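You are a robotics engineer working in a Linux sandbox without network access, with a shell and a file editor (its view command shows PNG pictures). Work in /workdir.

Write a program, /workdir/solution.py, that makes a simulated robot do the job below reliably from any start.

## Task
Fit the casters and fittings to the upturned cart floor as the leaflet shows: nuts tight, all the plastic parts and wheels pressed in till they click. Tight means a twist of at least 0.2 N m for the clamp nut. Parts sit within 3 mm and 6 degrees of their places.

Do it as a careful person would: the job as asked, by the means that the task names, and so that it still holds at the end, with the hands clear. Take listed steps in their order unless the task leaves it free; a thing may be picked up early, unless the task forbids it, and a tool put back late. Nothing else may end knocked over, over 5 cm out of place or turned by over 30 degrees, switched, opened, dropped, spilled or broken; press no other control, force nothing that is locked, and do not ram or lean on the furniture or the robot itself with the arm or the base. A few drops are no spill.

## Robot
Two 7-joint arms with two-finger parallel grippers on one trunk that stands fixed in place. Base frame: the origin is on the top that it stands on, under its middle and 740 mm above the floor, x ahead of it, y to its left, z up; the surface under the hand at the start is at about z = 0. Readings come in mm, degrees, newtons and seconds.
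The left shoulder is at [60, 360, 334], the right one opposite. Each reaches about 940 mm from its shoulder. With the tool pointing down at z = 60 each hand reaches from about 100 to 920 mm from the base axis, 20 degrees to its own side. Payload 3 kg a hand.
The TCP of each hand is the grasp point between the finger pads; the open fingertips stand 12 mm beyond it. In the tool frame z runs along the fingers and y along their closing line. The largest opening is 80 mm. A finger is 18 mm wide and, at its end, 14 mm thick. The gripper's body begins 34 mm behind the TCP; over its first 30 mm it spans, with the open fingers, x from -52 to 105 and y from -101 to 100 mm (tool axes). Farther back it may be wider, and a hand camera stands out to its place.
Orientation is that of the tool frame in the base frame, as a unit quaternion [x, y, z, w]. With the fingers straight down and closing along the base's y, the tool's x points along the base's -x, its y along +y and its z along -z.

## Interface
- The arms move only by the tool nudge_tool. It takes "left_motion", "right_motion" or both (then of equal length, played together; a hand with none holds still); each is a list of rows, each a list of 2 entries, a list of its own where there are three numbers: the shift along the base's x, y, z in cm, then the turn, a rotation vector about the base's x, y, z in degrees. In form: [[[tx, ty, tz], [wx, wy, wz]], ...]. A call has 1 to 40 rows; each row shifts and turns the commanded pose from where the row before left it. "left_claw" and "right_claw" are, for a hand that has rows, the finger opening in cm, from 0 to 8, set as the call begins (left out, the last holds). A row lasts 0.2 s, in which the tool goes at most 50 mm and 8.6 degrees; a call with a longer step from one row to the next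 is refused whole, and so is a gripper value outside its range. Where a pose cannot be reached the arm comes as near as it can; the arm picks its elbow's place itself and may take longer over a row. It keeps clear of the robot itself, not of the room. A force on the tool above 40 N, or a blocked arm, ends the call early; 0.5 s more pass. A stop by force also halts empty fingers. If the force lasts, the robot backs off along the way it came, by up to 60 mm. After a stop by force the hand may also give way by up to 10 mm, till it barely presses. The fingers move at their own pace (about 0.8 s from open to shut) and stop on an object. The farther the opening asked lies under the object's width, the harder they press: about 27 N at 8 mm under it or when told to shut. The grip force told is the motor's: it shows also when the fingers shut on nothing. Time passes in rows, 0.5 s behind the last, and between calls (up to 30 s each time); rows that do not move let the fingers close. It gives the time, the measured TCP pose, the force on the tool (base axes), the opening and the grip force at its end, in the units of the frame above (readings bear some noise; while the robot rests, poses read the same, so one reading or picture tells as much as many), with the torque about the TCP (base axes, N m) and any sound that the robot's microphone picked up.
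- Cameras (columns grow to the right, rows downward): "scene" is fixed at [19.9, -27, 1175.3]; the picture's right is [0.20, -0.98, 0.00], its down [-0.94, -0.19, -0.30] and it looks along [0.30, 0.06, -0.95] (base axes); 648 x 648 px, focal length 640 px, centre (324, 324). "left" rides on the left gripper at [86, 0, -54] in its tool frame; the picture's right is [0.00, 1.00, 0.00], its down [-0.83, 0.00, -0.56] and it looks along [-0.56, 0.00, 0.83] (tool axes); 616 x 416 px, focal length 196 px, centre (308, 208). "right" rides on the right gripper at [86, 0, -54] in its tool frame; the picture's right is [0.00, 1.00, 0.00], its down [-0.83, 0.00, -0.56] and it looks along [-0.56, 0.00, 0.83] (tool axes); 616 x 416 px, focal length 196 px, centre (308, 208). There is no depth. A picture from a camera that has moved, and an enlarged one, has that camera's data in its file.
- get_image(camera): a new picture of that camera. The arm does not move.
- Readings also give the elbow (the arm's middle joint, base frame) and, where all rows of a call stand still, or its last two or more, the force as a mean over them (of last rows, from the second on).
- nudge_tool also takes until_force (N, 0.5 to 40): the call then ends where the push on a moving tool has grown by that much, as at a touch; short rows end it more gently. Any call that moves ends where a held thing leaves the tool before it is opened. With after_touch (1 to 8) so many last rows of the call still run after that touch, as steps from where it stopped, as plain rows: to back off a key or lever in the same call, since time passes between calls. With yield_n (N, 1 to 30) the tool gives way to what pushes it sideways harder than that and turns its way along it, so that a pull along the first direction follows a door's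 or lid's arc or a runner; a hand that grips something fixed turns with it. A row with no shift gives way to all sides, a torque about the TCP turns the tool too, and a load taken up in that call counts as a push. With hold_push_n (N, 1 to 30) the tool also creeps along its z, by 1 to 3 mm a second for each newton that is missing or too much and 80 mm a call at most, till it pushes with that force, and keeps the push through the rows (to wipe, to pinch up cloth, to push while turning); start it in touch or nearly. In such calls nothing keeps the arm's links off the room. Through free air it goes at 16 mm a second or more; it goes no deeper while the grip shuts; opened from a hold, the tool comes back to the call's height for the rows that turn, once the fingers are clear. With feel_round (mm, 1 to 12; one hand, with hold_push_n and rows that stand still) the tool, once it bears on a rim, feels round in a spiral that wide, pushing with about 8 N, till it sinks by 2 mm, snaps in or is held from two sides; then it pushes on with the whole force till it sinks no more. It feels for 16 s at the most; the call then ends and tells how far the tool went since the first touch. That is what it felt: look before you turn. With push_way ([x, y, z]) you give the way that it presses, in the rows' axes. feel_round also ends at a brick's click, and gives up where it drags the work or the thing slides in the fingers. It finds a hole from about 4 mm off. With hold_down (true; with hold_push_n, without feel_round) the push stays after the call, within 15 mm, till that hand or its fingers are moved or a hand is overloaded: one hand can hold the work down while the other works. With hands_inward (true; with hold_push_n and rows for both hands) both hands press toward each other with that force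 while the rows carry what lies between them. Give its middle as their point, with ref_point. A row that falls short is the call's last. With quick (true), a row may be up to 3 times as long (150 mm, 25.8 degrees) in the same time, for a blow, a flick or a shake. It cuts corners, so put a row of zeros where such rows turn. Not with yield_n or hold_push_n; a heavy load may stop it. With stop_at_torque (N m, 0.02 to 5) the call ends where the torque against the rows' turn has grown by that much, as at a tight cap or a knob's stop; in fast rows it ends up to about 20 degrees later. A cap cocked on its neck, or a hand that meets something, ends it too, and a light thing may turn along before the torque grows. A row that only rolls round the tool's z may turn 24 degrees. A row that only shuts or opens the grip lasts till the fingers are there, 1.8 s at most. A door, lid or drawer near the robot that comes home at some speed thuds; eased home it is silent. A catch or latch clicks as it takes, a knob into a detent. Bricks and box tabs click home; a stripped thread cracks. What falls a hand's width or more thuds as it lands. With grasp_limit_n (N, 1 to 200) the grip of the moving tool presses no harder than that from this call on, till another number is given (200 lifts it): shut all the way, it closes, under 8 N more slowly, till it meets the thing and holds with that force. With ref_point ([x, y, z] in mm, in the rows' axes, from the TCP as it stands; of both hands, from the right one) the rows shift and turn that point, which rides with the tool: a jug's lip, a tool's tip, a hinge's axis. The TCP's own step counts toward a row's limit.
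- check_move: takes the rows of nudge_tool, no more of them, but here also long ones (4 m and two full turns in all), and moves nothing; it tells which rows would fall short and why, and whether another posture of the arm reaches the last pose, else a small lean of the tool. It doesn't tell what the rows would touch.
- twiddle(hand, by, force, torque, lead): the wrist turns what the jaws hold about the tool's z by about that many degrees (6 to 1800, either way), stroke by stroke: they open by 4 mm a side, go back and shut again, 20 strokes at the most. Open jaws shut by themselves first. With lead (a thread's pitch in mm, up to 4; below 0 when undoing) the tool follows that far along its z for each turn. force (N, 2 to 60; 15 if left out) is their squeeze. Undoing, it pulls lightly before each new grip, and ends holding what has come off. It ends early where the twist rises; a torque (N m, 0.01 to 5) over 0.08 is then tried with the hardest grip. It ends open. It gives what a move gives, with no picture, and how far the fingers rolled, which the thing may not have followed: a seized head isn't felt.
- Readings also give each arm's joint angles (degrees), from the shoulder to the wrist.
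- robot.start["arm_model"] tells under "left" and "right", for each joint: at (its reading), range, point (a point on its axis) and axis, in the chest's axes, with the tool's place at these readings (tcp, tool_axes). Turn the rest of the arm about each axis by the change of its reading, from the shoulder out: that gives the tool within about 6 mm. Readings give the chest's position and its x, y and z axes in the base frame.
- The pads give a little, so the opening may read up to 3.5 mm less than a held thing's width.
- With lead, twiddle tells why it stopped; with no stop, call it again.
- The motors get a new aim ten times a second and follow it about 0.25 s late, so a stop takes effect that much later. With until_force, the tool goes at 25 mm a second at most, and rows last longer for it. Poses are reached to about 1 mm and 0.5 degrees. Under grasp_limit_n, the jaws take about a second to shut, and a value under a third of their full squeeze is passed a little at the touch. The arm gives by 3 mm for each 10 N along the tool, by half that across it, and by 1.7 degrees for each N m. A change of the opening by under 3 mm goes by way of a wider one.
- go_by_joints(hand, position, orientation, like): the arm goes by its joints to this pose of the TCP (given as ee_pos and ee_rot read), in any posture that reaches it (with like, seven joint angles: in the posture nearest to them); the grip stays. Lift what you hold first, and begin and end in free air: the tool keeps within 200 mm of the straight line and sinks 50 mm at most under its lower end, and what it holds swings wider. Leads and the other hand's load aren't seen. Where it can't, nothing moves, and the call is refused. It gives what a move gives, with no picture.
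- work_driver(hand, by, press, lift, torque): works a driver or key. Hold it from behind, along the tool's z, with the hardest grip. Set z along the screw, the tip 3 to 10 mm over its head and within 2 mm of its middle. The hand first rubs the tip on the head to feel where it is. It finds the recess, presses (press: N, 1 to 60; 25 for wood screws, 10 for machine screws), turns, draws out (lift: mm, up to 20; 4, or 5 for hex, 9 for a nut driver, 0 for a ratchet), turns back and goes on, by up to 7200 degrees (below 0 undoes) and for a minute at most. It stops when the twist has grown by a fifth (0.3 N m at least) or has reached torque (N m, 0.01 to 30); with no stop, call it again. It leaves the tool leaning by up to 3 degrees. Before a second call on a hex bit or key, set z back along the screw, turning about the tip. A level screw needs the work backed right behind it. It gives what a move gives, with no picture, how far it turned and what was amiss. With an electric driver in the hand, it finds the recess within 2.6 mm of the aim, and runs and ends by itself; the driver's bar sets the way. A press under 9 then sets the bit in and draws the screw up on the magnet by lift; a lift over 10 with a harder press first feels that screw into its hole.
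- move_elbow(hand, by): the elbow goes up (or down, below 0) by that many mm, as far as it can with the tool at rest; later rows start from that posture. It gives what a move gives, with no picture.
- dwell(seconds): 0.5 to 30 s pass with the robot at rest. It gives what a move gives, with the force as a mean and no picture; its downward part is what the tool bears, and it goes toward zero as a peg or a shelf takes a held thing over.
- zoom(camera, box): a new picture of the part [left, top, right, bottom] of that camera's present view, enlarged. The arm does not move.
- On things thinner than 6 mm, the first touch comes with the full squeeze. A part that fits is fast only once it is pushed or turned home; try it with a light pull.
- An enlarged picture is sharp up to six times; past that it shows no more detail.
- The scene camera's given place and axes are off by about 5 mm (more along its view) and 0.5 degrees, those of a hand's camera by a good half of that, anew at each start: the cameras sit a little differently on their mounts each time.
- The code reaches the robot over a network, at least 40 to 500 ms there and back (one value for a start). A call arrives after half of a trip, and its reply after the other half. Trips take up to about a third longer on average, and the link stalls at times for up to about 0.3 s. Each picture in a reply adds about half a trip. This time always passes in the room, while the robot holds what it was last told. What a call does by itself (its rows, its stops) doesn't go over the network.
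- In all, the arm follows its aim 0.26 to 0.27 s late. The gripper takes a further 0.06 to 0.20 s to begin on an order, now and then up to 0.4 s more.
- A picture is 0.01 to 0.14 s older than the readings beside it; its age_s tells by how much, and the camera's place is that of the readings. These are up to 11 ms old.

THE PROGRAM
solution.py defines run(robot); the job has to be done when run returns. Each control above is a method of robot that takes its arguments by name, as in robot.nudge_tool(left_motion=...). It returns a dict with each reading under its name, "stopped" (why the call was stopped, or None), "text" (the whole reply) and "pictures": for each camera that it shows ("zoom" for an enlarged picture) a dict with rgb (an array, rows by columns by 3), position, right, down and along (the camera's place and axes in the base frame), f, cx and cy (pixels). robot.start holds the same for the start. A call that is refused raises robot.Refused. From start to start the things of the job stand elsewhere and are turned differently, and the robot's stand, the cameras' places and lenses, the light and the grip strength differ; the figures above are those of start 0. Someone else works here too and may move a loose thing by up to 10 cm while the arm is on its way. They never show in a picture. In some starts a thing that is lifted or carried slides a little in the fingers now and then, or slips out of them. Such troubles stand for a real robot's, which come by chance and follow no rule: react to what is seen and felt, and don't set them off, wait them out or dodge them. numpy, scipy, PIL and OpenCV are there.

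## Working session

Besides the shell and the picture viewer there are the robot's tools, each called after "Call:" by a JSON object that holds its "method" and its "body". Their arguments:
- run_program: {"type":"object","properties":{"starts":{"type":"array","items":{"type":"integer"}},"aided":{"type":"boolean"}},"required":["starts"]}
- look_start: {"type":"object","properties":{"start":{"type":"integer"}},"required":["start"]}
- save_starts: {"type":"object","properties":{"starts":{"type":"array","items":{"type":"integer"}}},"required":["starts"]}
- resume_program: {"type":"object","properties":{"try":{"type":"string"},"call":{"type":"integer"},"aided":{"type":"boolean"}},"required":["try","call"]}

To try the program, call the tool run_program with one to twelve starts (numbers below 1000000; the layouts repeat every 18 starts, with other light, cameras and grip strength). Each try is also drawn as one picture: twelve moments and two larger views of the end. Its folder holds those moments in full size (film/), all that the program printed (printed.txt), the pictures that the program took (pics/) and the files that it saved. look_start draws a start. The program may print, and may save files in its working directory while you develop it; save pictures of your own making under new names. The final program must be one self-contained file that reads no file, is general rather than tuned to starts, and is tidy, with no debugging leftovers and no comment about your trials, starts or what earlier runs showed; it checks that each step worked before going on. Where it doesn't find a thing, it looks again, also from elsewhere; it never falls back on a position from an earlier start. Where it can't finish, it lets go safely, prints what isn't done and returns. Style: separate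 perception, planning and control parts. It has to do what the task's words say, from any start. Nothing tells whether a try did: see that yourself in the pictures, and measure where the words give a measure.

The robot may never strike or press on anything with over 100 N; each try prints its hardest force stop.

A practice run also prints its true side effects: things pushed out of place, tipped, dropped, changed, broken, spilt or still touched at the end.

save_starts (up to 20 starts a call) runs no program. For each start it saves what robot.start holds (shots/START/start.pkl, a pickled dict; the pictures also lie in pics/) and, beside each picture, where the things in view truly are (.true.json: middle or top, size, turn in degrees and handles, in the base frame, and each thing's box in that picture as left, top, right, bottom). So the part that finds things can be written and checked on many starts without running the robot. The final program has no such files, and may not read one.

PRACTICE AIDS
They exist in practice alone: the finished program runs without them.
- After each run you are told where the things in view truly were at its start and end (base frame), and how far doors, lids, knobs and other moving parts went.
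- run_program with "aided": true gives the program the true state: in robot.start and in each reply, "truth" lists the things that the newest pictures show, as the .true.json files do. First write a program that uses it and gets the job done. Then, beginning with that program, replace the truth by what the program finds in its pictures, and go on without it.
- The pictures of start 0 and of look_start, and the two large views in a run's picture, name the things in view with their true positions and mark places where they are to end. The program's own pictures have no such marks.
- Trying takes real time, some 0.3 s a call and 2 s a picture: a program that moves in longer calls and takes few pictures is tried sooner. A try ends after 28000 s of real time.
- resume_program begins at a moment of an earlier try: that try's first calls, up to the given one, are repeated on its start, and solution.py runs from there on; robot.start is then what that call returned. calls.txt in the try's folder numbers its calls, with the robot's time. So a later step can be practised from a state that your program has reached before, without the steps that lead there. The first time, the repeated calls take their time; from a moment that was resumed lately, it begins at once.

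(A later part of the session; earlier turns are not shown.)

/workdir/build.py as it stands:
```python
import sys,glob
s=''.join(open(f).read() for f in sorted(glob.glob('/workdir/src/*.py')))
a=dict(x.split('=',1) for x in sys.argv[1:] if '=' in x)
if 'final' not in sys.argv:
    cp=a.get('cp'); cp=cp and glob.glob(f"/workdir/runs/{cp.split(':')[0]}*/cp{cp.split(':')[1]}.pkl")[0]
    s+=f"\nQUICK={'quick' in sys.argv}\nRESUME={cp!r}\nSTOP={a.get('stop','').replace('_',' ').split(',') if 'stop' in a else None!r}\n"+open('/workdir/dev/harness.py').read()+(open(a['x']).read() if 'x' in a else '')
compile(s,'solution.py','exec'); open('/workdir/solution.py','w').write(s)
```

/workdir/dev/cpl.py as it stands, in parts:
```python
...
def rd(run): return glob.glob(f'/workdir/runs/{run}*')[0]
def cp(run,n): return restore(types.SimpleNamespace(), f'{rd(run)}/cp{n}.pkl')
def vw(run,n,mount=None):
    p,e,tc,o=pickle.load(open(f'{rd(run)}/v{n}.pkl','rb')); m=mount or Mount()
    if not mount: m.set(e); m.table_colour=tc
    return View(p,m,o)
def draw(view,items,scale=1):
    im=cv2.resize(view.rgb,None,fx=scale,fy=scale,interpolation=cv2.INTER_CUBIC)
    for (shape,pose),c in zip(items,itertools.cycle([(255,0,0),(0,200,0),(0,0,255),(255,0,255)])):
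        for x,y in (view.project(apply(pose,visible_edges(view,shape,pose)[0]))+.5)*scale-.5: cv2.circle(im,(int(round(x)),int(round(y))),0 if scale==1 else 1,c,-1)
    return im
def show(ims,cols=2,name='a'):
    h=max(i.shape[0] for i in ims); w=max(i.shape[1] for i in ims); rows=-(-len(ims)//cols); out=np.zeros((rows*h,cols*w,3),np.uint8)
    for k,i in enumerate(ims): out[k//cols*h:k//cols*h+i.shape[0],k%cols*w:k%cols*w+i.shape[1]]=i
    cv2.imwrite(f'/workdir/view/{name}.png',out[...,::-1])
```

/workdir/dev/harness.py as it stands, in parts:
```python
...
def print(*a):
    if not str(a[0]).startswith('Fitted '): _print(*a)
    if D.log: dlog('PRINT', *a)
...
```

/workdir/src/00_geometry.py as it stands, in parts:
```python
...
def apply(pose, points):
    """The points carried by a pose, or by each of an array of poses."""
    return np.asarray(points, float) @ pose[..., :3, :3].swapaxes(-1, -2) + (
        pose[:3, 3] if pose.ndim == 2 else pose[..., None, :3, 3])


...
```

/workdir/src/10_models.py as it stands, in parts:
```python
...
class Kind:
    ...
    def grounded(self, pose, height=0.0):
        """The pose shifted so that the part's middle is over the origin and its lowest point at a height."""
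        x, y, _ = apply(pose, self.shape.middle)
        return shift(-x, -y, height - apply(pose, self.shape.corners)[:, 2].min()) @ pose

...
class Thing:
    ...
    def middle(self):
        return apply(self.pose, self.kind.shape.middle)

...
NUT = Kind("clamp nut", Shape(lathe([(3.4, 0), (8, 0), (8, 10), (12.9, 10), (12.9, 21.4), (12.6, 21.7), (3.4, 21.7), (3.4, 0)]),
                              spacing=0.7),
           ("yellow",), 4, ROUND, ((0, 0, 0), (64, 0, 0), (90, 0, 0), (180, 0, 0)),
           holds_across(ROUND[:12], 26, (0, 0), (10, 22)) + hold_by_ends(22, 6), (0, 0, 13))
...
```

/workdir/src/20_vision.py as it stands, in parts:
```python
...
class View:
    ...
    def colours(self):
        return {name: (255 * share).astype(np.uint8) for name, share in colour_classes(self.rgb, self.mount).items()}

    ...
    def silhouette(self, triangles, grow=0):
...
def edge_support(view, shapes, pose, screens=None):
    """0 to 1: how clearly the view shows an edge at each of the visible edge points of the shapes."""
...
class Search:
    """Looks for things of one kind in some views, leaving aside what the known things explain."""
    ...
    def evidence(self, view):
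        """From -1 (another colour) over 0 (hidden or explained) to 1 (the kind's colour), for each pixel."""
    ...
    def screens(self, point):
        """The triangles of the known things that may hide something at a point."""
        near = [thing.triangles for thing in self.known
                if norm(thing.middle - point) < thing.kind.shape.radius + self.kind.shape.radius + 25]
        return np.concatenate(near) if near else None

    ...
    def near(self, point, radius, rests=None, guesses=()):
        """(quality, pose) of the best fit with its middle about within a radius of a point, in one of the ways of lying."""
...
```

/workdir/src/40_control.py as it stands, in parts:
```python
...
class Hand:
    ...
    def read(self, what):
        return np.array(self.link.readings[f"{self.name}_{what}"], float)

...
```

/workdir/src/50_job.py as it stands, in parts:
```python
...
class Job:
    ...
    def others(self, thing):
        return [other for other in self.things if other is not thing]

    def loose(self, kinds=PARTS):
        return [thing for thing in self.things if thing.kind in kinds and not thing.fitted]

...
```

View /workdir/view/a.png

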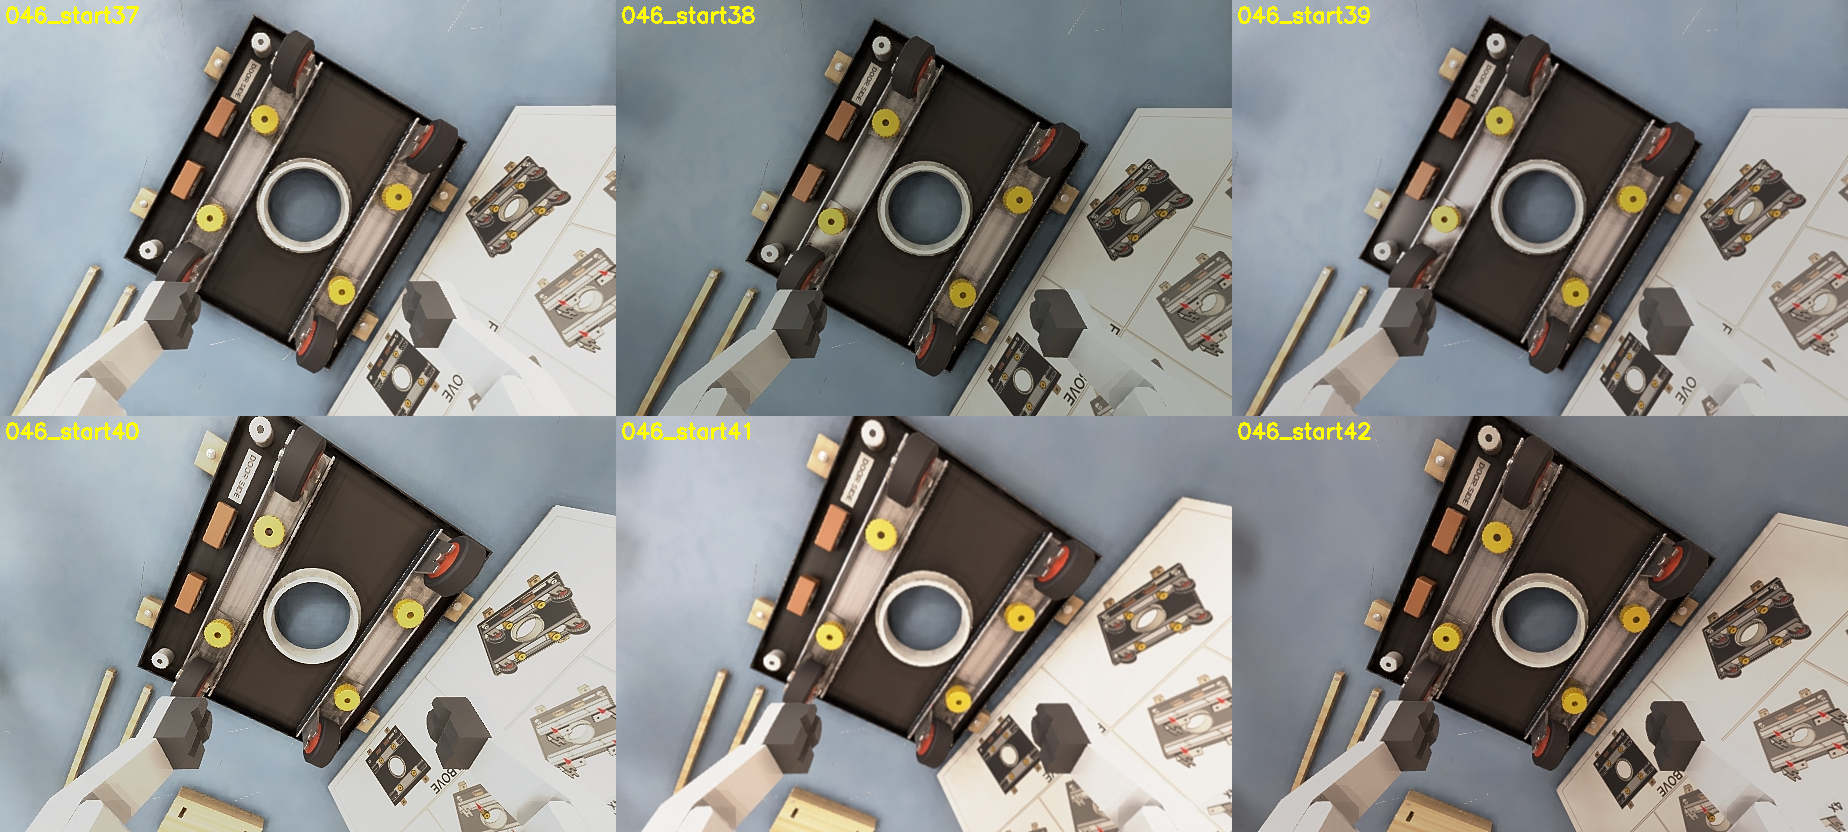

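View /workdir/runs/046_start37/film.png

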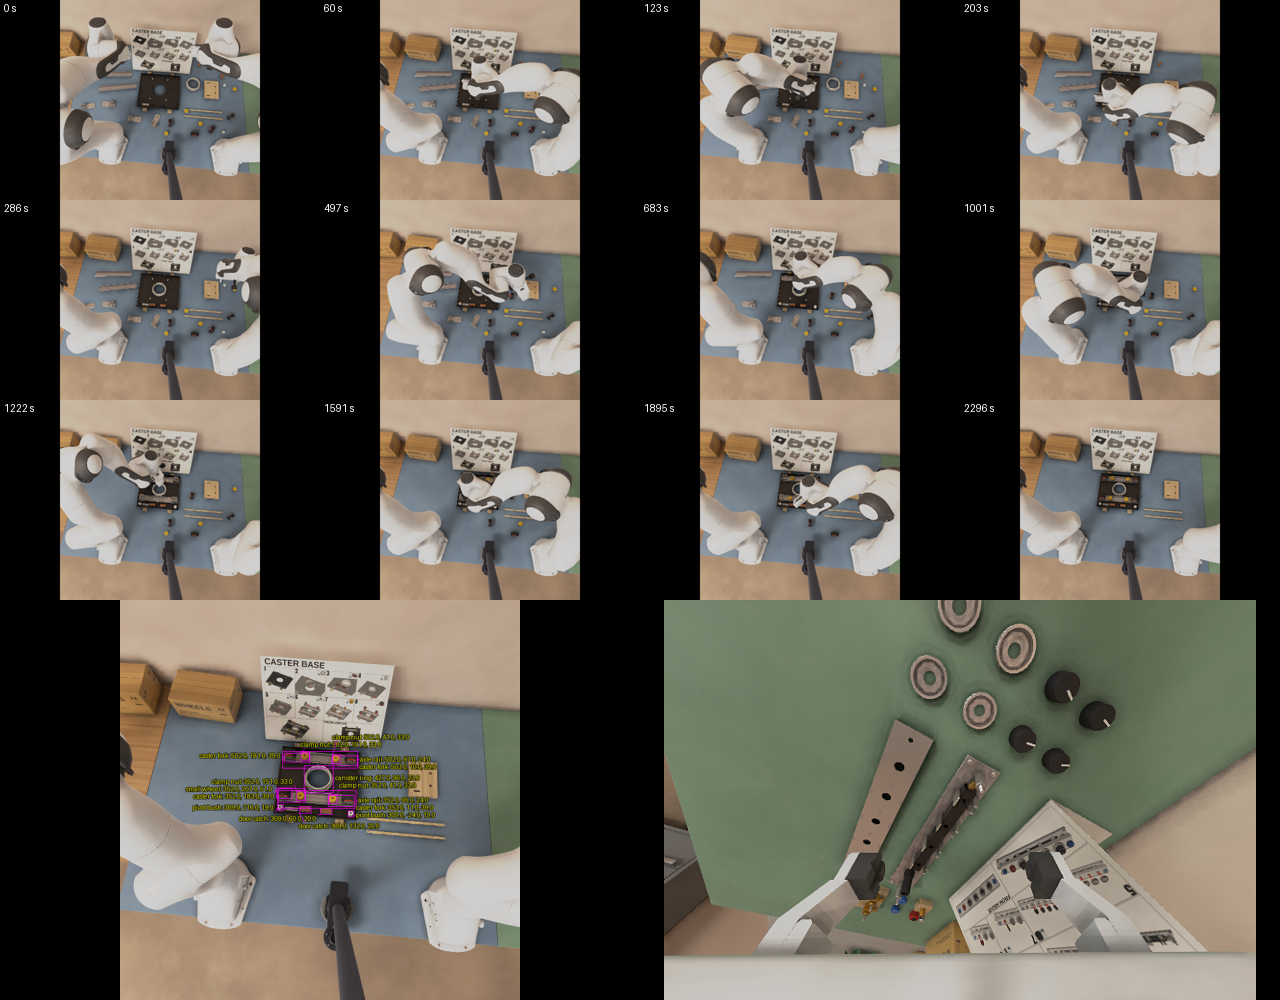

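```bash
cd /workdir; grep -h -o "stops so far[^}]*" runs/04[124]*/log.txt | sort | uniq -c | head; grep -i -n "force on the tool\|above 40\|force limit\|overload\| 4[0-9] N\|[5-9][0-9] N" runs/03*/log.txt runs/04[0-5]*/log.txt | cut -c1-420 | head -20; cat runs/046_start37/printed.txt | head -20
```

```text
runs/030_start3/log.txt:19:[180 t552 r14]    nudge r 5 [0. 3. 0.]  (510.0,-265.4,44.1 y-1.1 p0.2) F [-1.0, -4.0, 2.9] M [-0.23, 0.08, 0.03] w 0.5 stopped in row 4 (right hand): the force on the tool passed its limit at 45 N (the readings are from after the stop); the commanded pose is now the measured one stops so far: 1, the hardest at 45 N {'stops so far': '1, the hardest at 45 N'}
runs/030_start3/log.txt:22:[181 t552 r15] PRINT stopped in row 4 (right hand): the force on the tool passed its limit at 45 N (the readings are from after the stop); the commanded pose is now the measured one
runs/030_start3/log.txt:23:[182 t554 r16]    nudge r 1 [ 0. -8.  0.]  (510.1,-270.0,42.9 y-1.1 p0.1) F [-0.7, 0.0, 0.2] M [0.0, -0.02, -0.01] w 0.2  stops so far: 1, the hardest at 45 N {'stops so far': '1, the hardest at 45 N'}
runs/030_start3/log.txt:25:[184 t556 r18]    nudge r 1 [ 0.  0. 30.]  (510.9,-270.4,73.6 y-1.1 p0.1) F [0.4, 0.8, 0.2] M [0.02, -0.03, 0.0] w 0.2  stops so far: 1, the hardest at 45 N {'stops so far': '1, the hardest at 45 N'}
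runs/032_start3/log.txt:17:[180 t561 r19]    nudge r 4 [0. 2. 1.]  (508.6,-269.6,33.1 y-1.7 p0.4) F [-2.2, -9.0, 4.7] M [-0.1, 0.0, 0.01] w 0.0 stopped in row 3 (right hand): the force on the tool passed its limit at 44 N (the readings are from after the stop); the commanded pose is now the measured one stops so far: 1, the hardest at 44 N {'stops so far': '1, the hardest at 44 N'}
runs/032_start3/log.txt:20:[181 t561 r20] PRINT stopped in row 3 (right hand): the force on the tool passed its limit at 44 N (the readings are from after the stop); the commanded pose is now the measured one
runs/032_start3/log.txt:21:[182 t562 r21]    nudge r 1 [  0. -15.   0.]  (509.0,-281.2,33.0 y-1.5 p0.4) F [0.4, 0.6, -0.6] M [-0.02, 0.02, -0.01] w 0.0  stops so far: 1, the hardest at 44 N {'stops so far': '1, the hardest at 44 N'}
runs/032_start3/log.txt:22:[183 t564 r22]    nudge r 1 [ 0.  0. 30.]  (508.6,-281.5,64.1 y-1.5 p0.3) F [-0.3, -0.5, 1.5] M [0.03, 0.01, 0.01] w 0.0  stops so far: 1, the hardest at 44 N {'stops so far': '1, the hardest at 44 N'}
runs/034_start3/log.txt:222:[297 t803 r232]    nudge r 1 [0. 0. 0.] {'right_claw': 3.0} (509.1,-250.4,47.1 y-75.2 p-0.2) F [0.4, -0.4, 0.9] M [0.02, 0.05, -0.01] w 5.4 stopped in row 1 (right hand): the force on the tool passed its limit at 40 N (the readings are from after the stop); the commanded pose is now the measured one stops so far: 1, the hardest at 40 N {'stops so far': '1, the hardest at 40 N'}
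runs/034_start3/log.txt:226:[298 t807 r234]    nudge r 5 [ 0.   0.  62.9] {'until_force': 15} (508.5,-250.3,109.5 y-75.2 p-0.2) F [-0.4, -0.2, -0.2] M [0.02, 0.02, 0.0] w 5.4  stops so far: 1, the hardest at 40 N {'stops so far': '1, the hardest at 40 N'}
runs/034_start3/log.txt:229:[300 t811 r236]    nudge r 12 [32.29 -3.91 30.65] {'right_claw': 8.0} (541.4,-253.8,140.9 y0.1 p30.4) F [0.3, 0.2, 0.2] M [0.0, 0.0, -0.02] w 79.8  stops so far: 1, the hardest at 40 N {'stops so far': '1, the hardest at 40 N'}
runs/034_start3/log.txt:230:[301 t812 r236]    nudge r 2 [0. 0. 0.]  (541.6,-253.9,141.1 y-0.1 p30.2) F [-0.5, -1.3, 0.5] M [0.03, 0.01, -0.01] w 79.8  stops so far: 1, the hardest at 40 N {'stops so far': '1, the hardest at 40 N'}
runs/034_start3/log.txt:244:[304 t818 r241]    nudge r 8 [108.1  -85.91 -35.89] {'right_claw': 8.0} (649.9,-340.0,104.9 y60.3 p30.1) F [-0.4, -0.2, 0.0] M [-0.02, 0.02, -0.02] w 79.8  stops so far: 1, the hardest at 40 N {'stops so far': '1, the hardest at 40 N'}
runs/034_start3/log.txt:245:[305 t819 r242]    nudge r 2 [0. 0. 0.]  (649.7,-340.0,105.2 y60.2 p30.1) F [0.7, 0.1, -0.2] M [0.01, -0.04, -0.02] w 79.8  stops so far: 1, the hardest at 40 N {'stops so far': '1, the hardest at 40 N'}
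runs/034_start3/log.txt:253:[310 t830 r252]    nudge r 12 [-139.29   86.23   -6.3 ] {'right_claw': 8.0} (509.9,-254.2,98.8 y135.0 p-0.1) F [-0.4, 0.6, 0.0] M [0.01, -0.06, 0.04] w 79.8  stops so far: 1, the hardest at 40 N {'stops so far': '1, the hardest at 40 N'}
runs/034_start3/log.txt:254:[311 t831 r253]    nudge r 1 [0. 0. 0.]  (510.0,-254.2,98.9 y134.9 p-0.1) F [0.3, -0.4, -0.2] M [-0.02, 0.03, -0.02] w 79.8  stops so far: 1, the hardest at 40 N {'stops so far': '1, the hardest at 40 N'}
runs/034_start3/log.txt:257:[314 t835 r255]    nudge r 1 [ 2.84 -3.32  8.  ] {'right_claw': 3.0} (511.9,-257.5,106.9 y135.1 p-0.1) F [-0.4, -0.6, 0.0] M [0.02, 0.02, 0.02] w 29.5  stops so far: 1, the hardest at 40 N {'stops so far': '1, the hardest at 40 N'}
runs/034_start3/log.txt:258:[315 t838 r257]    nudge r 10 [  0.94  -0.02 -45.1 ] {'until_force': 4} (514.2,-257.3,62.1 y135.0 p-0.2) F [-0.7, 0.4, -0.7] M [0.0, -0.01, 0.02] w 29.5  stops so far: 1, the hardest at 40 N {'stops so far': '1, the hardest at 40 N'}
runs/034_start3/log.txt:259:[316 t839 r257]    nudge r 2 [-1.  0.  0.]  (513.1,-256.8,62.5 y135.0 p-0.2) F [0.2, -0.4, 0.3] M [-0.01, -0.02, 0.01] w 29.5  stops so far: 1, the hardest at 40 N {'stops so far': '1, the hardest at 40 N'}
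runs/034_start3/log.txt:260:[317 t840 r258]    nudge r 2 [ 0. -1. -1.]  (512.9,-258.0,61.3 y135.0 p-0.2) F [0.2, 0.4, 0.4] M [-0.02, 0.03, -0.01] w 29.5  stops so far: 1, the hardest at 40 N {'stops so far': '1, the hardest at 40 N'}
Fitted 1 x ring: clicked.
Fitted 2 x door catch: clicked, clicked.
Fitted 2 x pivot bush: clicked, clicked.
Fitted 2 x axle rail: felt home, felt home.
Fitted 4 x caster fork: felt home, felt home, felt home, felt home.
Fitted 4 x clamp nut: tight at 0.33 N m, tight at 0.35 N m, tight at 0.41 N m, tight at 0.36 N m.
Fitted 4 x wheel: clicked, clicked, clicked, clicked.
All parts are fitted.
```

```bash
cd /workdir; for s in 37 38 40; do echo start $s; awk '{d=$2-p; p=$2; if ($4=="twiddle"|| d>14) printf "%s:%s(%.0f) ", $1, substr($4,1,3), d} END{print ""}' runs/046_start$s/calls.txt; done; grep -l "passed its limit" runs/*/log.txt; grep -h "passed its limit" runs/03[5-9]*/log.txt runs/04*/log.txt | cut -c1-300
```

```text
start 37
50:nud(31) 173:nud(32) 175:che(30) 216:nud(25) 537:twi(43) 539:twi(51) 541:twi(51) 548:twi(22) 591:twi(52) 593:twi(52) 598:twi(54) 600:twi(16) 643:twi(43) 645:twi(51) 647:twi(52) 649:twi(22) 659:twi(28) 699:twi(53) 701:twi(53) 704:twi(52) 705:twi(16) 
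start 38
50:nud(31) 426:twi(43) 428:twi(52) 431:twi(53) 433:twi(16) 474:twi(44) 476:twi(51) 480:twi(51) 484:twi(24) 491:che(18) 527:twi(52) 529:twi(52) 531:twi(52) 533:twi(16) 571:twi(52) 572:twi(52) 574:twi(52) 576:twi(15) 
start 40
50:nud(31) 535:twi(43) 537:twi(52) 539:twi(53) 546:twi(13) 590:twi(43) 592:twi(52) 594:twi(52) 596:twi(13) 637:twi(43) 639:twi(51) 641:twi(51) 643:twi(13) 680:twi(53) 682:twi(52) 685:twi(52) 687:twi(15) 
runs/022_start16/log.txt
runs/030_start3/log.txt
runs/032_start3/log.txt
runs/034_start3/log.txt
runs/036_start12/log.txt
[561 t1021 r1077]    nudge r 9 [  0.45  -0.05 -16.9 ] {'until_force': 3} (309.8,16.2,43.8 y59.7 p-0.2) F [-0.3, 0.1, -0.6] M [0.01, -0.02, 0.01] w 0.0 stopped in row 8 (right hand): the force on the tool passed its limit at 40 N (the readings are from after the stop); the commanded pose is now the m
```

```bash
cd /workdir; cp solution.py final_1045.py; python build.py
```

```text
(no output)
```

Call:
{"method": "run_program", "body": {"starts": [37,38,43,44,45,48]}}

```text
start 37: the program ran to its end; ended at 2309 s after 873 calls; force stops 0; side effects: none; picture: runs/047_start37/film.png
truly, at the start (base frame, mm): axle rail middle [421.0, 393.0, 7.0], turned -79.0 degrees; axle rail middle [522.0, 443.0, 7.0], turned 95.0 degrees; caster fork middle [203.0, 244.0, 20.0], turned 3.0 degrees; caster fork middle [206.0, 99.0, 20.0], turned 73.0 degrees; caster fork middle [291.0, 435.0, 20.0], turned 175.0 degrees; caster fork middle [262.0, 574.0, 20.0], turned 21.0 degrees; canister ring middle [493.0, -142.0, 14.0], turned -93.0 degrees; door catch middle [657.0, -186.0, 13.0], turned 144.0 degrees; door catch middle [572.0, -348.0, 13.0], turned 162.0 degrees; pivot bush middle [503.0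, -365.0, 12.0], turned 35.0 degrees; pivot bush middle [168.0, -347.0, 12.0], turned -2.0 degrees; clamp nut middle [210.0, -197.0, 11.0], turned 47.0 degrees; clamp nut middle [288.0, -101.0, 11.0], turned 165.0 degrees; clamp nut middle [479.0, -435.0, 11.0], turned 98.0 degrees; clamp nut middle [126.0, 22.0, 11.0], turned -119.0 degrees; small wheel middle [274.0, -395.0, 25.0], turned -145.0 degrees
truly, at the end (base frame, mm): axle rail middle [352.0, 95.0, 24.0], turned -90.0 degrees; axle rail middle [502.0, 96.0, 24.0], turned 90.0 degrees; caster fork middle [353.0, 10.0, 39.0], turned -180.0 degrees; caster fork middle [501.0, 181.0, 39.0], turned 0.0 degrees; caster fork middle [353.0, 181.0, 39.0], turned 0.0 degrees; caster fork middle [502.0, 10.0, 39.0], turned 180.0 degrees; canister ring middle [427.0, 96.0, 23.0], turned -108.0 degrees; door catch middle [309.0, 60.0, 20.0], turned -90.0 degrees; door catch middle [309.0, 132.0, 20.0], turned 90.0 degrees; pivot bush middle [309.0, 216.0, 19.0], turned 22.0 degrees; pivot bush middle [309.0, -24.0, 19.0], turned -167.0 degrees; clamp nut middle [352.0, 41.0, 33.0], turned 10.0 degrees; clamp nut middle [502.0, 151.0, 33.0], turned 125.0 degrees; clamp nut middle [502.0, 41.0, 33.0], turned -47.0 degrees; clamp nut middle [352.0, 151.0, 33.0], turned -77.0 degrees; small wheel middle [353.0, 205.0, 51.0], turned 0.0 degrees
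Trying again: the left hand didn't get there: stopped in row 15 (left hand): the held thing left the tool.
Trying again: the right hand didn't get there: stopped in row 1 (right hand): the held thing left the tool.
All parts are fitted.
fitted 19 calls 873 sim 2309 real 2726 cpu 542 rss 396

start 38: the program ran to its end; ended at 1809 s after 725 calls; force stops 0; side effects: none; picture: runs/047_start38/film.png
truly, at the start (base frame, mm): axle rail middle [391.0, 520.0, 7.0], turned -90.0 degrees; axle rail middle [547.0, 497.0, 7.0], turned -109.0 degrees; caster fork middle [195.0, 193.0, 20.0], turned -102.0 degrees; caster fork middle [311.0, 266.0, 20.0], turned -75.0 degrees; caster fork middle [435.0, 293.0, 20.0], turned -44.0 degrees; caster fork middle [240.0, 428.0, 20.0], turned 106.0 degrees; canister ring middle [483.0, -98.0, 14.0], turned -91.0 degrees; door catch middle [370.0, -125.0, 13.0], turned -8.0 degrees; door catch middle [279.0, -424.0, 13.0], turned 81.0 degrees; pivot bush middle [453.0, -183.0, 12.0], turned 11.0 degrees; pivot bush middle [338.0, -404.0, 12.0], turned -143.0 degrees; clamp nut middle [158.0, -5.0, 11.0], turned 60.0 degrees; clamp nut middle [221.0, 131.0, 11.0], turned -58.0 degrees; clamp nut middle [359.0, -294.0, 11.0], turned 88.0 degrees; clamp nut middle [567.0, -212.0, 11.0], turned -2.0 degrees; small wheel middle [141.0, -150.0, 25.0], turned 10.0 degrees
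truly, at the end (base frame, mm): axle rail middle [502.0, 96.0, 24.0], turned -90.0 degrees; axle rail middle [352.0, 96.0, 24.0], turned 89.0 degrees; caster fork middle [353.0, 183.0, 39.0], turned 0.0 degrees; caster fork middle [502.0, 10.0, 39.0], turned 180.0 degrees; caster fork middle [502.0, 181.0, 39.0], turned 0.0 degrees; caster fork middle [352.0, 10.0, 39.0], turned 180.0 degrees; canister ring middle [427.0, 96.0, 23.0], turned -32.0 degrees; door catch middle [309.0, 132.0, 20.0], turned 90.0 degrees; door catch middle [309.0, 60.0, 20.0], turned 90.0 degrees; pivot bush middle [309.0, 216.0, 19.0], turned -49.0 degrees; pivot bush middle [309.0, -24.0, 19.0], turned -83.0 degrees; clamp nut middle [352.0, 151.0, 33.0], turned 31.0 degrees; clamp nut middle [352.0, 41.0, 33.0], turned 11.0 degrees; clamp nut middle [502.0, 41.0, 33.0], turned -175.0 degrees; clamp nut middle [502.0, 151.0, 33.0], turned -114.0 degrees; small wheel middle [353.0, 207.0, 51.0], turned 0.0 degrees
Trying again: the wheel is not where it was.
All parts are fitted.
fitted 19 calls 725 sim 1809 real 1731 cpu 161 rss 385

start 43: the program ran to its end; ended at 1756 s after 726 calls; force stops 0; side effects: none; picture: runs/047_start43/film.png
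truly, at the start (base frame, mm): axle rail middle [373.0, 426.0, 7.0], turned -88.0 degrees; axle rail middle [493.0, 380.0, 7.0], turned -83.0 degrees; caster fork middle [210.0, 188.0, 20.0], turned -163.0 degrees; caster fork middle [259.0, 345.0, 20.0], turned -156.0 degrees; caster fork middle [256.0, 446.0, 20.0], turned -92.0 degrees; canister ring middle [446.0, -140.0, 14.0], turned -100.0 degrees; door catch middle [594.0, -375.0, 13.0], turned 115.0 degrees; door catch middle [584.0, -179.0, 13.0], turned -118.0 degrees; pivot bush middle [544.0, -123.0, 12.0], turned 163.0 degrees; pivot bush middle [312.0, -237.0, 12.0], turned -99.0 degrees; clamp nut middle [173.0, -253.0, 11.0], turned 105.0 degrees; clamp nut middle [178.0, -185.0, 11.0], turned -4.0 degrees; clamp nut middle [345.0, -111.0, 11.0], turned -20.0 degrees; clamp nut middle [442.0, -346.0, 11.0], turned -74.0 degrees; small wheel middle [374.0, -301.0, 25.0], turned -141.0 degrees; small wheel middle [183.0, 31.0, 25.0], turned -118.0 degrees
truly, at the end (base frame, mm): axle rail middle [352.0, 97.0, 24.0], turned 90.0 degrees; axle rail middle [502.0, 97.0, 24.0], turned -90.0 degrees; caster fork middle [501.0, 10.0, 39.0], turned -180.0 degrees; caster fork middle [352.0, 11.0, 39.0], turned -180.0 degrees; caster fork middle [351.0, 182.0, 39.0], turned 0.0 degrees; caster fork middle [502.0, 183.0, 39.0], turned 0.0 degrees; canister ring middle [427.0, 96.0, 23.0], turned -115.0 degrees; door catch middle [309.0, 132.0, 20.0], turned 90.0 degrees; door catch middle [309.0, 60.0, 20.0], turned 90.0 degrees; pivot bush middle [309.0, 216.0, 19.0], turned -78.0 degrees; pivot bush middle [309.0, -24.0, 19.0], turned -83.0 degrees; clamp nut middle [352.0, 41.0, 33.0], turned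 62.0 degrees; clamp nut middle [352.0, 151.0, 33.0], turned -115.0 degrees; clamp nut middle [502.0, 151.0, 33.0], turned 99.0 degrees; clamp nut middle [502.0, 41.0, 33.0], turned -78.0 degrees; small wheel middle [351.0, 206.0, 51.0], turned -180.0 degrees
All parts are fitted.
fitted 19 calls 726 sim 1756 real 1733 cpu 148 rss 376

start 44: the program ran to its end; ended at 2222 s after 944 calls; force stops 0; side effects: none; picture: runs/047_start44/film.png
truly, at the start (base frame, mm): axle rail middle [392.0, 401.0, 7.0], turned -91.0 degrees; axle rail middle [461.0, 308.0, 7.0], turned -90.0 degrees; caster fork middle [176.0, 66.0, 20.0], turned -104.0 degrees; caster fork middle [555.0, 335.0, 20.0], turned -18.0 degrees; caster fork middle [131.0, 225.0, 20.0], turned -23.0 degrees; caster fork middle [277.0, 214.0, 20.0], turned 161.0 degrees; canister ring middle [440.0, -237.0, 14.0], turned -83.0 degrees; door catch middle [233.0, -520.0, 13.0], turned 52.0 degrees; door catch middle [281.0, -296.0, 8.0], turned -87.0 degrees; pivot bush middle [179.0, -317.0, 12.0], turned 178.0 degrees; pivot bush middle [646.0, -343.0, 12.0], turned -115.0 degrees; clamp nut middle [474.0, -493.0, 11.0], turned 11.0 degrees; clamp nut middle [196.0, -18.0, 11.0], turned -61.0 degrees; clamp nut middle [552.0, -252.0, 11.0], turned 28.0 degrees; clamp nut middle [345.0, -257.0, 11.0], turned 52.0 degrees; small wheel middle [648.0, -270.0, 25.0], turned -72.0 degrees
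truly, at the end (base frame, mm): axle rail middle [353.0, -5.0, 24.0], turned 90.0 degrees; axle rail middle [502.0, -3.0, 24.0], turned -90.0 degrees; caster fork middle [501.0, 82.0, 39.0], turned 0.0 degrees; caster fork middle [353.0, 82.0, 39.0], turned 0.0 degrees; caster fork middle [352.0, -90.0, 39.0], turned 180.0 degrees; caster fork middle [503.0, -89.0, 39.0], turned -180.0 degrees; canister ring middle [427.0, -4.0, 23.0], turned -162.0 degrees; door catch middle [309.0, 32.0, 20.0], turned 91.0 degrees; door catch middle [309.0, -40.0, 20.0], turned -90.0 degrees; pivot bush middle [309.0, -124.0, 20.0], turned -176.0 degrees; pivot bush middle [309.0, 116.0, 19.0], turned 20.0 degrees; clamp nut middle [502.0, -59.0, 33.0], turned -54.0 degrees; clamp nut middle [352.0, 51.0, 33.0], turned -110.0 degrees; clamp nut middle [502.0, 51.0, 33.0], turned -32.0 degrees; clamp nut middle [352.0, -59.0, 33.0], turned -76.0 degrees; small wheel middle [352.0, -114.0, 51.0], turned 0.0 degrees
Trying again: the caster fork is not in the fingers.
All parts are fitted.
fitted 19 calls 944 sim 2222 real 2641 cpu 430 rss 553

start 45: the program ran to its end; ended at 3205 s after 1373 calls; force stops 0; side effects: none; picture: runs/047_start45/film.png
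truly, at the start (base frame, mm): axle rail middle [376.0, 406.0, 7.0], turned -95.0 degrees; axle rail middle [495.0, 382.0, 7.0], turned -86.0 degrees; caster fork middle [148.0, 165.0, 20.0], turned -79.0 degrees; caster fork middle [166.0, 54.0, 20.0], turned -66.0 degrees; caster fork middle [271.0, 316.0, 20.0], turned 64.0 degrees; caster fork middle [188.0, 508.0, 20.0], turned -162.0 degrees; canister ring middle [482.0, -104.0, 14.0], turned 153.0 degrees; door catch middle [99.0, -239.0, 13.0], turned 151.0 degrees; door catch middle [375.0, -187.0, 13.0], turned 179.0 degrees; pivot bush middle [519.0, -363.0, 12.0], turned -143.0 degrees; pivot bush middle [672.0, -223.0, 12.0], turned 19.0 degrees; clamp nut middle [256.0, -69.0, 11.0], turned 1.0 degrees; clamp nut middle [184.0, -185.0, 11.0], turned 8.0 degrees; clamp nut middle [364.0, -60.0, 11.0], turned -89.0 degrees; clamp nut middle [417.0, -357.0, 11.0], turned 71.0 degrees; small wheel middle [433.0, 86.0, 25.0], turned -154.0 degrees
truly, at the end (base frame, mm): axle rail middle [352.0, 95.0, 24.0], turned 90.0 degrees; axle rail middle [502.0, 96.0, 24.0], turned -90.0 degrees; caster fork middle [501.0, 10.0, 39.0], turned 180.0 degrees; caster fork middle [503.0, 182.0, 39.0], turned 0.0 degrees; caster fork middle [353.0, 181.0, 39.0], turned 0.0 degrees; caster fork middle [352.0, 11.0, 39.0], turned 180.0 degrees; canister ring middle [427.0, 96.0, 23.0], turned -145.0 degrees; door catch middle [309.0, 60.0, 20.0], turned -90.0 degrees; door catch middle [309.0, 132.0, 20.0], turned 90.0 degrees; pivot bush middle [309.0, -24.0, 19.0], turned -177.0 degrees; pivot bush middle [309.0, 216.0, 19.0], turned -27.0 degrees; clamp nut middle [502.0, 151.0, 33.0], turned 128.0 degrees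; clamp nut middle [184.0, -185.0, 11.0], turned 8.0 degrees; clamp nut middle [364.0, -60.0, 11.0], turned -89.0 degrees; clamp nut middle [502.0, 41.0, 33.0], turned 50.0 degrees; small wheel middle [556.0, 585.0, 25.0], turned -90.0 degrees
Trying again: the fingers didn't get hold of the pivot bush.
Trying again: the clamp nut is not where it was.
Trying again: the clamp nut is not where it was.
Trying again: the clamp nut is not where it was.
Trying again: the clamp nut is not where it was.
Trying again: the clamp nut is not where it was.
Trying again: the clamp nut is not where it was.
Trying again: the clamp nut is not where it was.
Trying again: the clamp nut is not where it was.
Trying again: the clamp nut is not where it was.
Trying again: the clamp nut is not where it was.
Trying again: the clamp nut is not where it was.
Trying again: the clamp nut is not where it was.
Trying again: the clamp nut is not where it was.
Trying again: the clamp nut is not where it was.
Trying again: the clamp nut is not where it was.
Trying again: the clamp nut is not where it was.
Trying again: the clamp nut is not where it was.
Trying again: the clamp nut is not where it was.
Trying again: the clamp nut is not where it was.
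Trying again: the clamp nut is not where it was.
Trying again: the clamp nut is not where it was.
EXC Trouble("clamp nut 3 can't be fitted")
fitted 13 calls 1373 sim 3204 real 3004 cpu 522 rss 554

start 48: the program ran to its end; ended at 2223 s after 916 calls; force stops 0; side effects: none; picture: runs/047_start48/film.png
truly, at the start (base frame, mm): axle rail middle [346.0, 272.0, 7.0], turned 70.0 degrees; axle rail middle [462.0, 146.0, 7.0], turned -90.0 degrees; caster fork middle [120.0, -13.0, 20.0], turned -162.0 degrees; caster fork middle [550.0, 222.0, 20.0], turned 31.0 degrees; caster fork middle [161.0, 275.0, 20.0], turned -173.0 degrees; caster fork middle [234.0, 73.0, 20.0], turned 153.0 degrees; canister ring middle [444.0, -319.0, 14.0], turned -160.0 degrees; door catch middle [585.0, -366.0, 13.0], turned -133.0 degrees; door catch middle [598.0, -450.0, 13.0], turned 0.0 degrees; pivot bush middle [345.0, -333.0, 12.0], turned -12.0 degrees; pivot bush middle [187.0, -347.0, 12.0], turned 110.0 degrees; clamp nut middle [194.0, -168.0, 11.0], turned -113.0 degrees; clamp nut middle [539.0, -315.0, 11.0], turned 1.0 degrees; clamp nut middle [361.0, -599.0, 11.0], turned -38.0 degrees; clamp nut middle [193.0, -248.0, 11.0], turned -140.0 degrees; small wheel middle [306.0, -265.0, 25.0], turned -114.0 degrees
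truly, at the end (base frame, mm): axle rail middle [352.0, -104.0, 24.0], turned -90.0 degrees; axle rail middle [502.0, -104.0, 24.0], turned -90.0 degrees; caster fork middle [502.0, -189.0, 39.0], turned -180.0 degrees; caster fork middle [352.0, -18.0, 39.0], turned 0.0 degrees; caster fork middle [352.0, -189.0, 39.0], turned -180.0 degrees; caster fork middle [502.0, -19.0, 39.0], turned 0.0 degrees; canister ring middle [427.0, -104.0, 23.0], turned -158.0 degrees; door catch middle [309.0, -140.0, 20.0], turned -90.0 degrees; door catch middle [309.0, -68.0, 20.0], turned 90.0 degrees; pivot bush middle [309.0, 16.0, 19.0], turned 33.0 degrees; pivot bush middle [309.0, -224.0, 19.0], turned 125.0 degrees; clamp nut middle [352.0, -49.0, 33.0], turned 120.0 degrees; clamp nut middle [502.0, -49.0, 33.0], turned -73.0 degrees; clamp nut middle [502.0, -159.0, 33.0], turned -59.0 degrees; clamp nut middle [352.0, -159.0, 33.0], turned -179.0 degrees; small wheel middle [352.0, 6.0, 51.0], turned 0.0 degrees
Trying again: the caster fork has slid too far in the fingers.
All parts are fitted.
fitted 19 calls 916 sim 2223 real 2256 cpu 207 rss 396
```

```bash
cd /workdir; grep -n "CP clamp\|> fit clamp\|TROUBLE\|= near clamp\|find_parts clamp\|anyhow\|> set_aside" runs/047_start45/log.txt | cut -c1-250 | sed -n 1,75p
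```

```text
55:[49 t100 r159] = find_parts clamp nut 4 [[0.79,clamp nut@[363.5 -59.4  10.8]L0],[0.72,clamp nut@[ 416.9 -356.4   10.8]L0],[0.63,clamp nut@[255.5 -68.1  10.8]L0],[0.62,clamp nut@[ 183.7 -184.5   10.8]L0]]
65:[53 t136 r198] > set_aside wheel@[433.4  85.5  24.9]L0,<left c2 w21 p6.0,6.0 o0 to(556.0,586.0,42.8 y0.0 p0.0)>
161:[143 t311 r313] > set_aside door catch@[  98.7 -239.5   12.4]L0,<right c36 w38 p6.0,6.0 o0 to(634.7,-340.7,21.5 y135.0 p50.0)>
205:[188 t405 r362] = near clamp nut q0.63 clamp nut@[ 416.6 -356.8   10.8]L0 was [ 416.9 -356.4   10.8]
296:[272 t564 r517] > set_aside pivot bush@[ 513.1 -365.4   11.9]L0,<right c29 w18 p3.5,6.0 o0 to(629.7,-368.5,24.0 y59.2 p40.0)>
307:[285 t607 r539] ! set_aside TROUBLE the fingers didn't get hold of the pivot bush
324:[294 t624 r628] > set_aside pivot bush@[ 510.4 -366.6   11.9]L3,<right c20 w18 p6.0,6.0 o0 to(627.1,-377.9,19.0 y179.7 p-18.0)>
363:[334 t730 r694] = near clamp nut q0.69 clamp nut@[ 416.3 -356.6   10.8]L0 was [ 416.5 -356.7   10.8]
368:[334 t730 r716] > set_aside pivot bush@[ 631. -382.    9.]L2,<right c32 w18 p6.0,6.0 o0 to(566.2,-395.8,26.7 y45.0 p60.0)>
681:[644 t1328 r1380] CP clamp nut [502.08 150.71  21.5 ]
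682:[644 t1328 r1386] > fit clamp nut@[255.5 -68.1  10.8]L0,<left c2 w26 p6.0,6.0 o0 to(502.1,150.7,49.4 y56.0 p0.0)>,(502.1,150.7,21.5 y-0.1 p180.0)
691:[654 t1352 r1400] = near clamp nut q0.75 clamp nut@[256.2 -68.8  10.8]L0 was [255.5 -68.1  10.8]
735:[697 t1588 r1572] CP clamp nut [501.83  40.71  21.5 ]
736:[697 t1588 r1576] > fit clamp nut@[ 416.7 -356.7   10.8]L0,<left c4 w26 p6.0,6.0 o0 to(501.8,40.7,47.9 y-89.6 p0.0)>,(501.8,40.7,21.5 y-0.1 p180.0)
739:[699 t1594 r1579] CP clamp nut [501.83  40.71  21.5 ]
740:[699 t1594 r1584] > fit clamp nut@[ 416.7 -356.7   10.8]L0,<left c4 w26 p6.0,6.0 o0 to(501.8,40.7,46.4 y-89.6 p0.0)>,(501.8,40.7,21.5 y-0.1 p180.0)
743:[701 t1600 r1586] CP clamp nut [501.83  40.71  21.5 ]
744:[701 t1600 r1590] > fit clamp nut@[363.5 -59.4  10.8]L0,<left c4 w26 p6.0,6.0 o0 to(503.8,37.2,47.9 y-60.6 p0.0)>,(501.8,40.7,21.5 y-0.1 p180.0)
750:[709 t1614 r1597] = near clamp nut q0.20 clamp nut@[363.9 -60.5  10.8]L0 was [363.5 -59.4  10.8]
751:[709 t1614 r1597] ! fit TROUBLE the clamp nut is not where it was
766:[718 t1630 r1609] = find_parts clamp nut 1 [[0.81,clamp nut@[363.9 -60.2  10.8]L0]]
781:[731 t1660 r1634] = anyhow clamp nut q0.54 ('clamp nut@[364.  -60.5  11.2]L0', array([ 0.01, -0.01,  1.  ])) was [363.9 -60.2  10.8] cpu 6
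782:[731 t1660 r1634] CP clamp nut [501.83  40.71  21.5 ]
783:[731 t1660 r1638] > fit clamp nut@[364.  -60.5  11.2]L0,<left c4 w26 p6.0,6.0 o0 to(505.0,43.5,46.4 y41.9 p0.6)>,(501.8,40.7,21.5 y-0.1 p180.0)
788:[738 t1677 r1646] = near clamp nut q0.20 clamp nut@[364.2 -60.4  11.2]L0 was [364.  -60.5  11.2]
789:[738 t1677 r1646] ! fit TROUBLE the clamp nut is not where it was
804:[747 t1693 r1658] = find_parts clamp nut 1 [[0.83,clamp nut@[364.3 -60.4  10.8]L0]]
819:[760 t1723 r1682] = anyhow clamp nut q0.54 ('clamp nut@[363.8 -60.1  11.1]L0', array([0.01, 0.01, 1.  ])) was [364.3 -60.4  10.8] cpu 7
820:[760 t1723 r1682] CP clamp nut [501.83  40.71  21.5 ]
821:[760 t1723 r1686] > fit clamp nut@[363.8 -60.1  11.1]L0,<left c4 w26 p6.0,6.0 o0 to(504.0,37.3,48.0 y-60.6 p-0.8)>,(501.8,40.7,21.5 y-0.1 p180.0)
826:[767 t1741 r1693] = near clamp nut q0.21 clamp nut@[364.1 -60.2  11.1]L0 was [363.8 -60.1  11.1]
827:[767 t1741 r1693] ! fit TROUBLE the clamp nut is not where it was
843:[776 t1757 r1704] = find_parts clamp nut 1 [[0.82,clamp nut@[364.1 -60.7  10.8]L0]]
858:[789 t1787 r1732] = anyhow clamp nut q0.54 ('clamp nut@[363.8 -60.2  11. ]L0', array([-0., -0.,  1.])) was [364.1 -60.7  10.8] cpu 7
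859:[789 t1787 r1732] CP clamp nut [501.83  40.71  21.5 ]
860:[789 t1787 r1736] > fit clamp nut@[363.8 -60.2  11. ]L0,<left c4 w26 p6.0,6.0 o0 to(504.9,43.3,49.4 y41.8 p0.2)>,(501.8,40.7,21.5 y-0.1 p180.0)
865:[796 t1806 r1749] = near clamp nut q0.20 clamp nut@[363.9 -60.6  11. ]L0 was [363.8 -60.2  11. ]
866:[796 t1806 r1749] ! fit TROUBLE the clamp nut is not where it was
881:[805 t1822 r1763] = find_parts clamp nut 1 [[0.82,clamp nut@[364.4 -60.5  10.8]L0]]
896:[818 t1851 r1792] = anyhow clamp nut q0.54 ('clamp nut@[364.  -60.4  11. ]L0', array([-0.  ,  0.01,  1.  ])) was [364.4 -60.5  10.8] cpu 8
897:[818 t1851 r1792] CP clamp nut [501.83  40.71  21.5 ]
898:[818 t1851 r1797] > fit clamp nut@[364.  -60.4  11. ]L0,<left c4 w26 p6.0,6.0 o0 to(503.9,37.5,49.5 y-60.1 p-0.7)>,(501.8,40.7,21.5 y-0.1 p180.0)
903:[825 t1870 r1812] = near clamp nut q0.20 clamp nut@[363.9 -60.5  11. ]L0 was [364.  -60.4  11. ]
904:[825 t1870 r1812] ! fit TROUBLE the clamp nut is not where it was
919:[834 t1886 r1827] = find_parts clamp nut 1 [[0.83,clamp nut@[364.1 -60.3  10.8]L0]]
934:[847 t1916 r1853] = anyhow clamp nut q0.54 ('clamp nut@[363.9 -60.5  11.2]L0', array([0.  , 0.01, 1.  ])) was [364.1 -60.3  10.8] cpu 6
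935:[847 t1916 r1853] CP clamp nut [501.83  40.71  21.5 ]
936:[847 t1916 r1857] > fit clamp nut@[363.9 -60.5  11.2]L0,<left c4 w26 p6.0,6.0 o0 to(503.9,37.4,46.4 y-60.6 p-0.7)>,(501.8,40.7,21.5 y-0.1 p180.0)
941:[854 t1933 r1868] = near clamp nut q0.21 clamp nut@[364.1 -60.2  11.2]L0 was [363.9 -60.5  11.2]
942:[854 t1933 r1868] ! fit TROUBLE the clamp nut is not where it was
958:[863 t1949 r1883] = find_parts clamp nut 1 [[0.83,clamp nut@[364.2 -60.3  10.8]L0]]
973:[876 t1980 r1914] = anyhow clamp nut q0.54 ('clamp nut@[364.  -60.4  11.2]L0', array([ 0.01, -0.01,  1.  ])) was [364.2 -60.3  10.8] cpu 8
974:[876 t1980 r1914] CP clamp nut [501.83  40.71  21.5 ]
975:[876 t1980 r1921] > fit clamp nut@[364.  -60.4  11.2]L0,<left c4 w26 p6.0,6.0 o0 to(505.0,43.5,46.4 y41.5 p0.3)>,(501.8,40.7,21.5 y-0.1 p180.0)
980:[883 t1999 r1935] = near clamp nut q0.21 clamp nut@[364.3 -60.2  11.2]L0 was [364.  -60.4  11.2]
981:[883 t1999 r1935] ! fit TROUBLE the clamp nut is not where it was
997:[892 t2015 r1949] = find_parts clamp nut 1 [[0.83,clamp nut@[364.1 -60.3  10.8]L0]]
1012:[905 t2045 r1983] = anyhow clamp nut q0.55 ('clamp nut@[363.9 -60.5  11.1]L0', array([-0.01,  0.02,  1.  ])) was [364.1 -60.3  10.8] cpu 6
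1013:[905 t2045 r1983] CP clamp nut [501.83  40.71  21.5 ]
1014:[905 t2045 r1987] > fit clamp nut@[363.9 -60.5  11.1]L0,<left c4 w26 p6.0,6.0 o0 to(503.9,37.5,49.5 y-60.4 p-0.9)>,(501.8,40.7,21.5 y-0.1 p180.0)
1019:[912 t2063 r2000] = near clamp nut q0.21 clamp nut@[363.9 -60.1  11.1]L0 was [363.9 -60.5  11.1]
1020:[912 t2063 r2000] ! fit TROUBLE the clamp nut is not where it was
1036:[921 t2078 r2019] = find_parts clamp nut 1 [[0.84,clamp nut@[364.3 -60.4  10.8]L0]]
1051:[934 t2109 r2049] = anyhow clamp nut q0.52 ('clamp nut@[364.3 -60.6  11.3]L0', array([ 0.01, -0.02,  1.  ])) was [364.3 -60.4  10.8] cpu 6
1052:[934 t2109 r2049] CP clamp nut [501.83  40.71  21.5 ]
1053:[934 t2109 r2053] > fit clamp nut@[364.3 -60.6  11.3]L0,<left c4 w26 p6.0,6.0 o0 to(505.2,43.4,49.3 y41.3 p1.0)>,(501.8,40.7,21.5 y-0.1 p180.0)
1058:[941 t2126 r2066] = near clamp nut q0.21 clamp nut@[364.4 -60.3  11.3]L0 was [364.3 -60.6  11.3]
1059:[941 t2126 r2066] ! fit TROUBLE the clamp nut is not where it was
1074:[950 t2141 r2083] = find_parts clamp nut 1 [[0.82,clamp nut@[364.1 -60.5  10.8]L0]]
1089:[963 t2171 r2114] = anyhow clamp nut q0.53 ('clamp nut@[364.1 -60.7  11.3]L0', array([ 0.02, -0.02,  1.  ])) was [364.1 -60.5  10.8] cpu 6
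1090:[963 t2171 r2114] CP clamp nut [501.83  40.71  21.5 ]
1091:[963 t2171 r2118] > fit clamp nut@[ 416.7 -356.7   10.8]L0,<left c4 w26 p6.0,6.0 o0 to(501.8,40.7,49.4 y-89.6 p0.0)>,(501.8,40.7,21.5 y-0.1 p180.0)
1096:[970 t2188 r2128] = near clamp nut q0.76 clamp nut@[ 416.7 -357.1   10.8]L0 was [ 416.7 -356.7   10.8]
1149:[1022 t2447 r2353] CP clamp nut [352.08 151.05  21.5 ]
1150:[1022 t2447 r2357] > fit clamp nut@[364.1 -60.7  11.3]L0,<right c7 w26 p6.0,6.0 o0 to(351.9,150.6,50.9 y87.4 p-1.2)>,(352.1,151.1,21.5 y-0.1 p180.0)
```

```bash
cd /workdir/dev; export OMP_NUM_THREADS=1 OPENBLAS_NUM_THREADS=1; cat > k3.py <<'E'
from cpl import *
run='047_start45'
job=cp(run,701)
th=[t for t in job.loose([NUT]) if abs(t.middle[0]-364)<5][0]
ims=[]
nxt=int(re.search(r'\[(\d+) .*near clamp',open(rd(run)+'/log.txt').read().split('[1022 t2447 r2357]')[1])[1])
for n in (709,738,nxt):
    v=vw(run,n); s=Search([v],NUT,job.others(th))
    q,p=s.near(th.middle,9,[NUT.grounded(th.pose,th.bottom)],[th.pose])
    print(n,q,edge_support(v,[NUT.shape],p,s.screens(th.middle)).mean(),v.mount.table_colour)
    ims+= [draw(v,[(NUT.shape,p)]), np.dstack([((s.evidence(v)+1)*127).astype(np.uint8)]*3)]
    m=v.silhouette(apply(p,NUT.shape.triangles)); print({k:round(c[m].mean()) for k,c in v.colours.items()}, np.median(v.rgb[m],axis=0))
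show(ims)
E
python k3.py
```

```text
= near clamp nut q0.20 clamp nut@[363.9 -60.5  10.8]L0 was [363.5 -59.4  10.8]
709 0.19707837947789458 0.71469250077602 [-0.19  0.01  5.13]
{'table': 0, 'pale': 25, 'black': 43, 'red': 0, 'brown': 1, 'wood': 8, 'yellow': 61} [196. 192. 126.]
= near clamp nut q0.20 clamp nut@[364.  -60.6  10.8]L0 was [363.5 -59.4  10.8]
738 0.19995934579751598 0.7065179511664198 [-0.19  0.01  5.09]
{'table': 0, 'pale': 26, 'black': 43, 'red': 0, 'brown': 1, 'wood': 7, 'yellow': 62} [190. 186. 121.]
= near clamp nut q0.35 clamp nut@[364.3 -60.1  10.8]L0 was [363.5 -59.4  10.8]
1031 0.3473865718648429 0.8581798723725218 [-0.15  0.01  5.22]
{'table': 0, 'pale': 6, 'black': 11, 'red': 0, 'brown': 0, 'wood': 13, 'yellow': 106} [219. 214. 131.]
```

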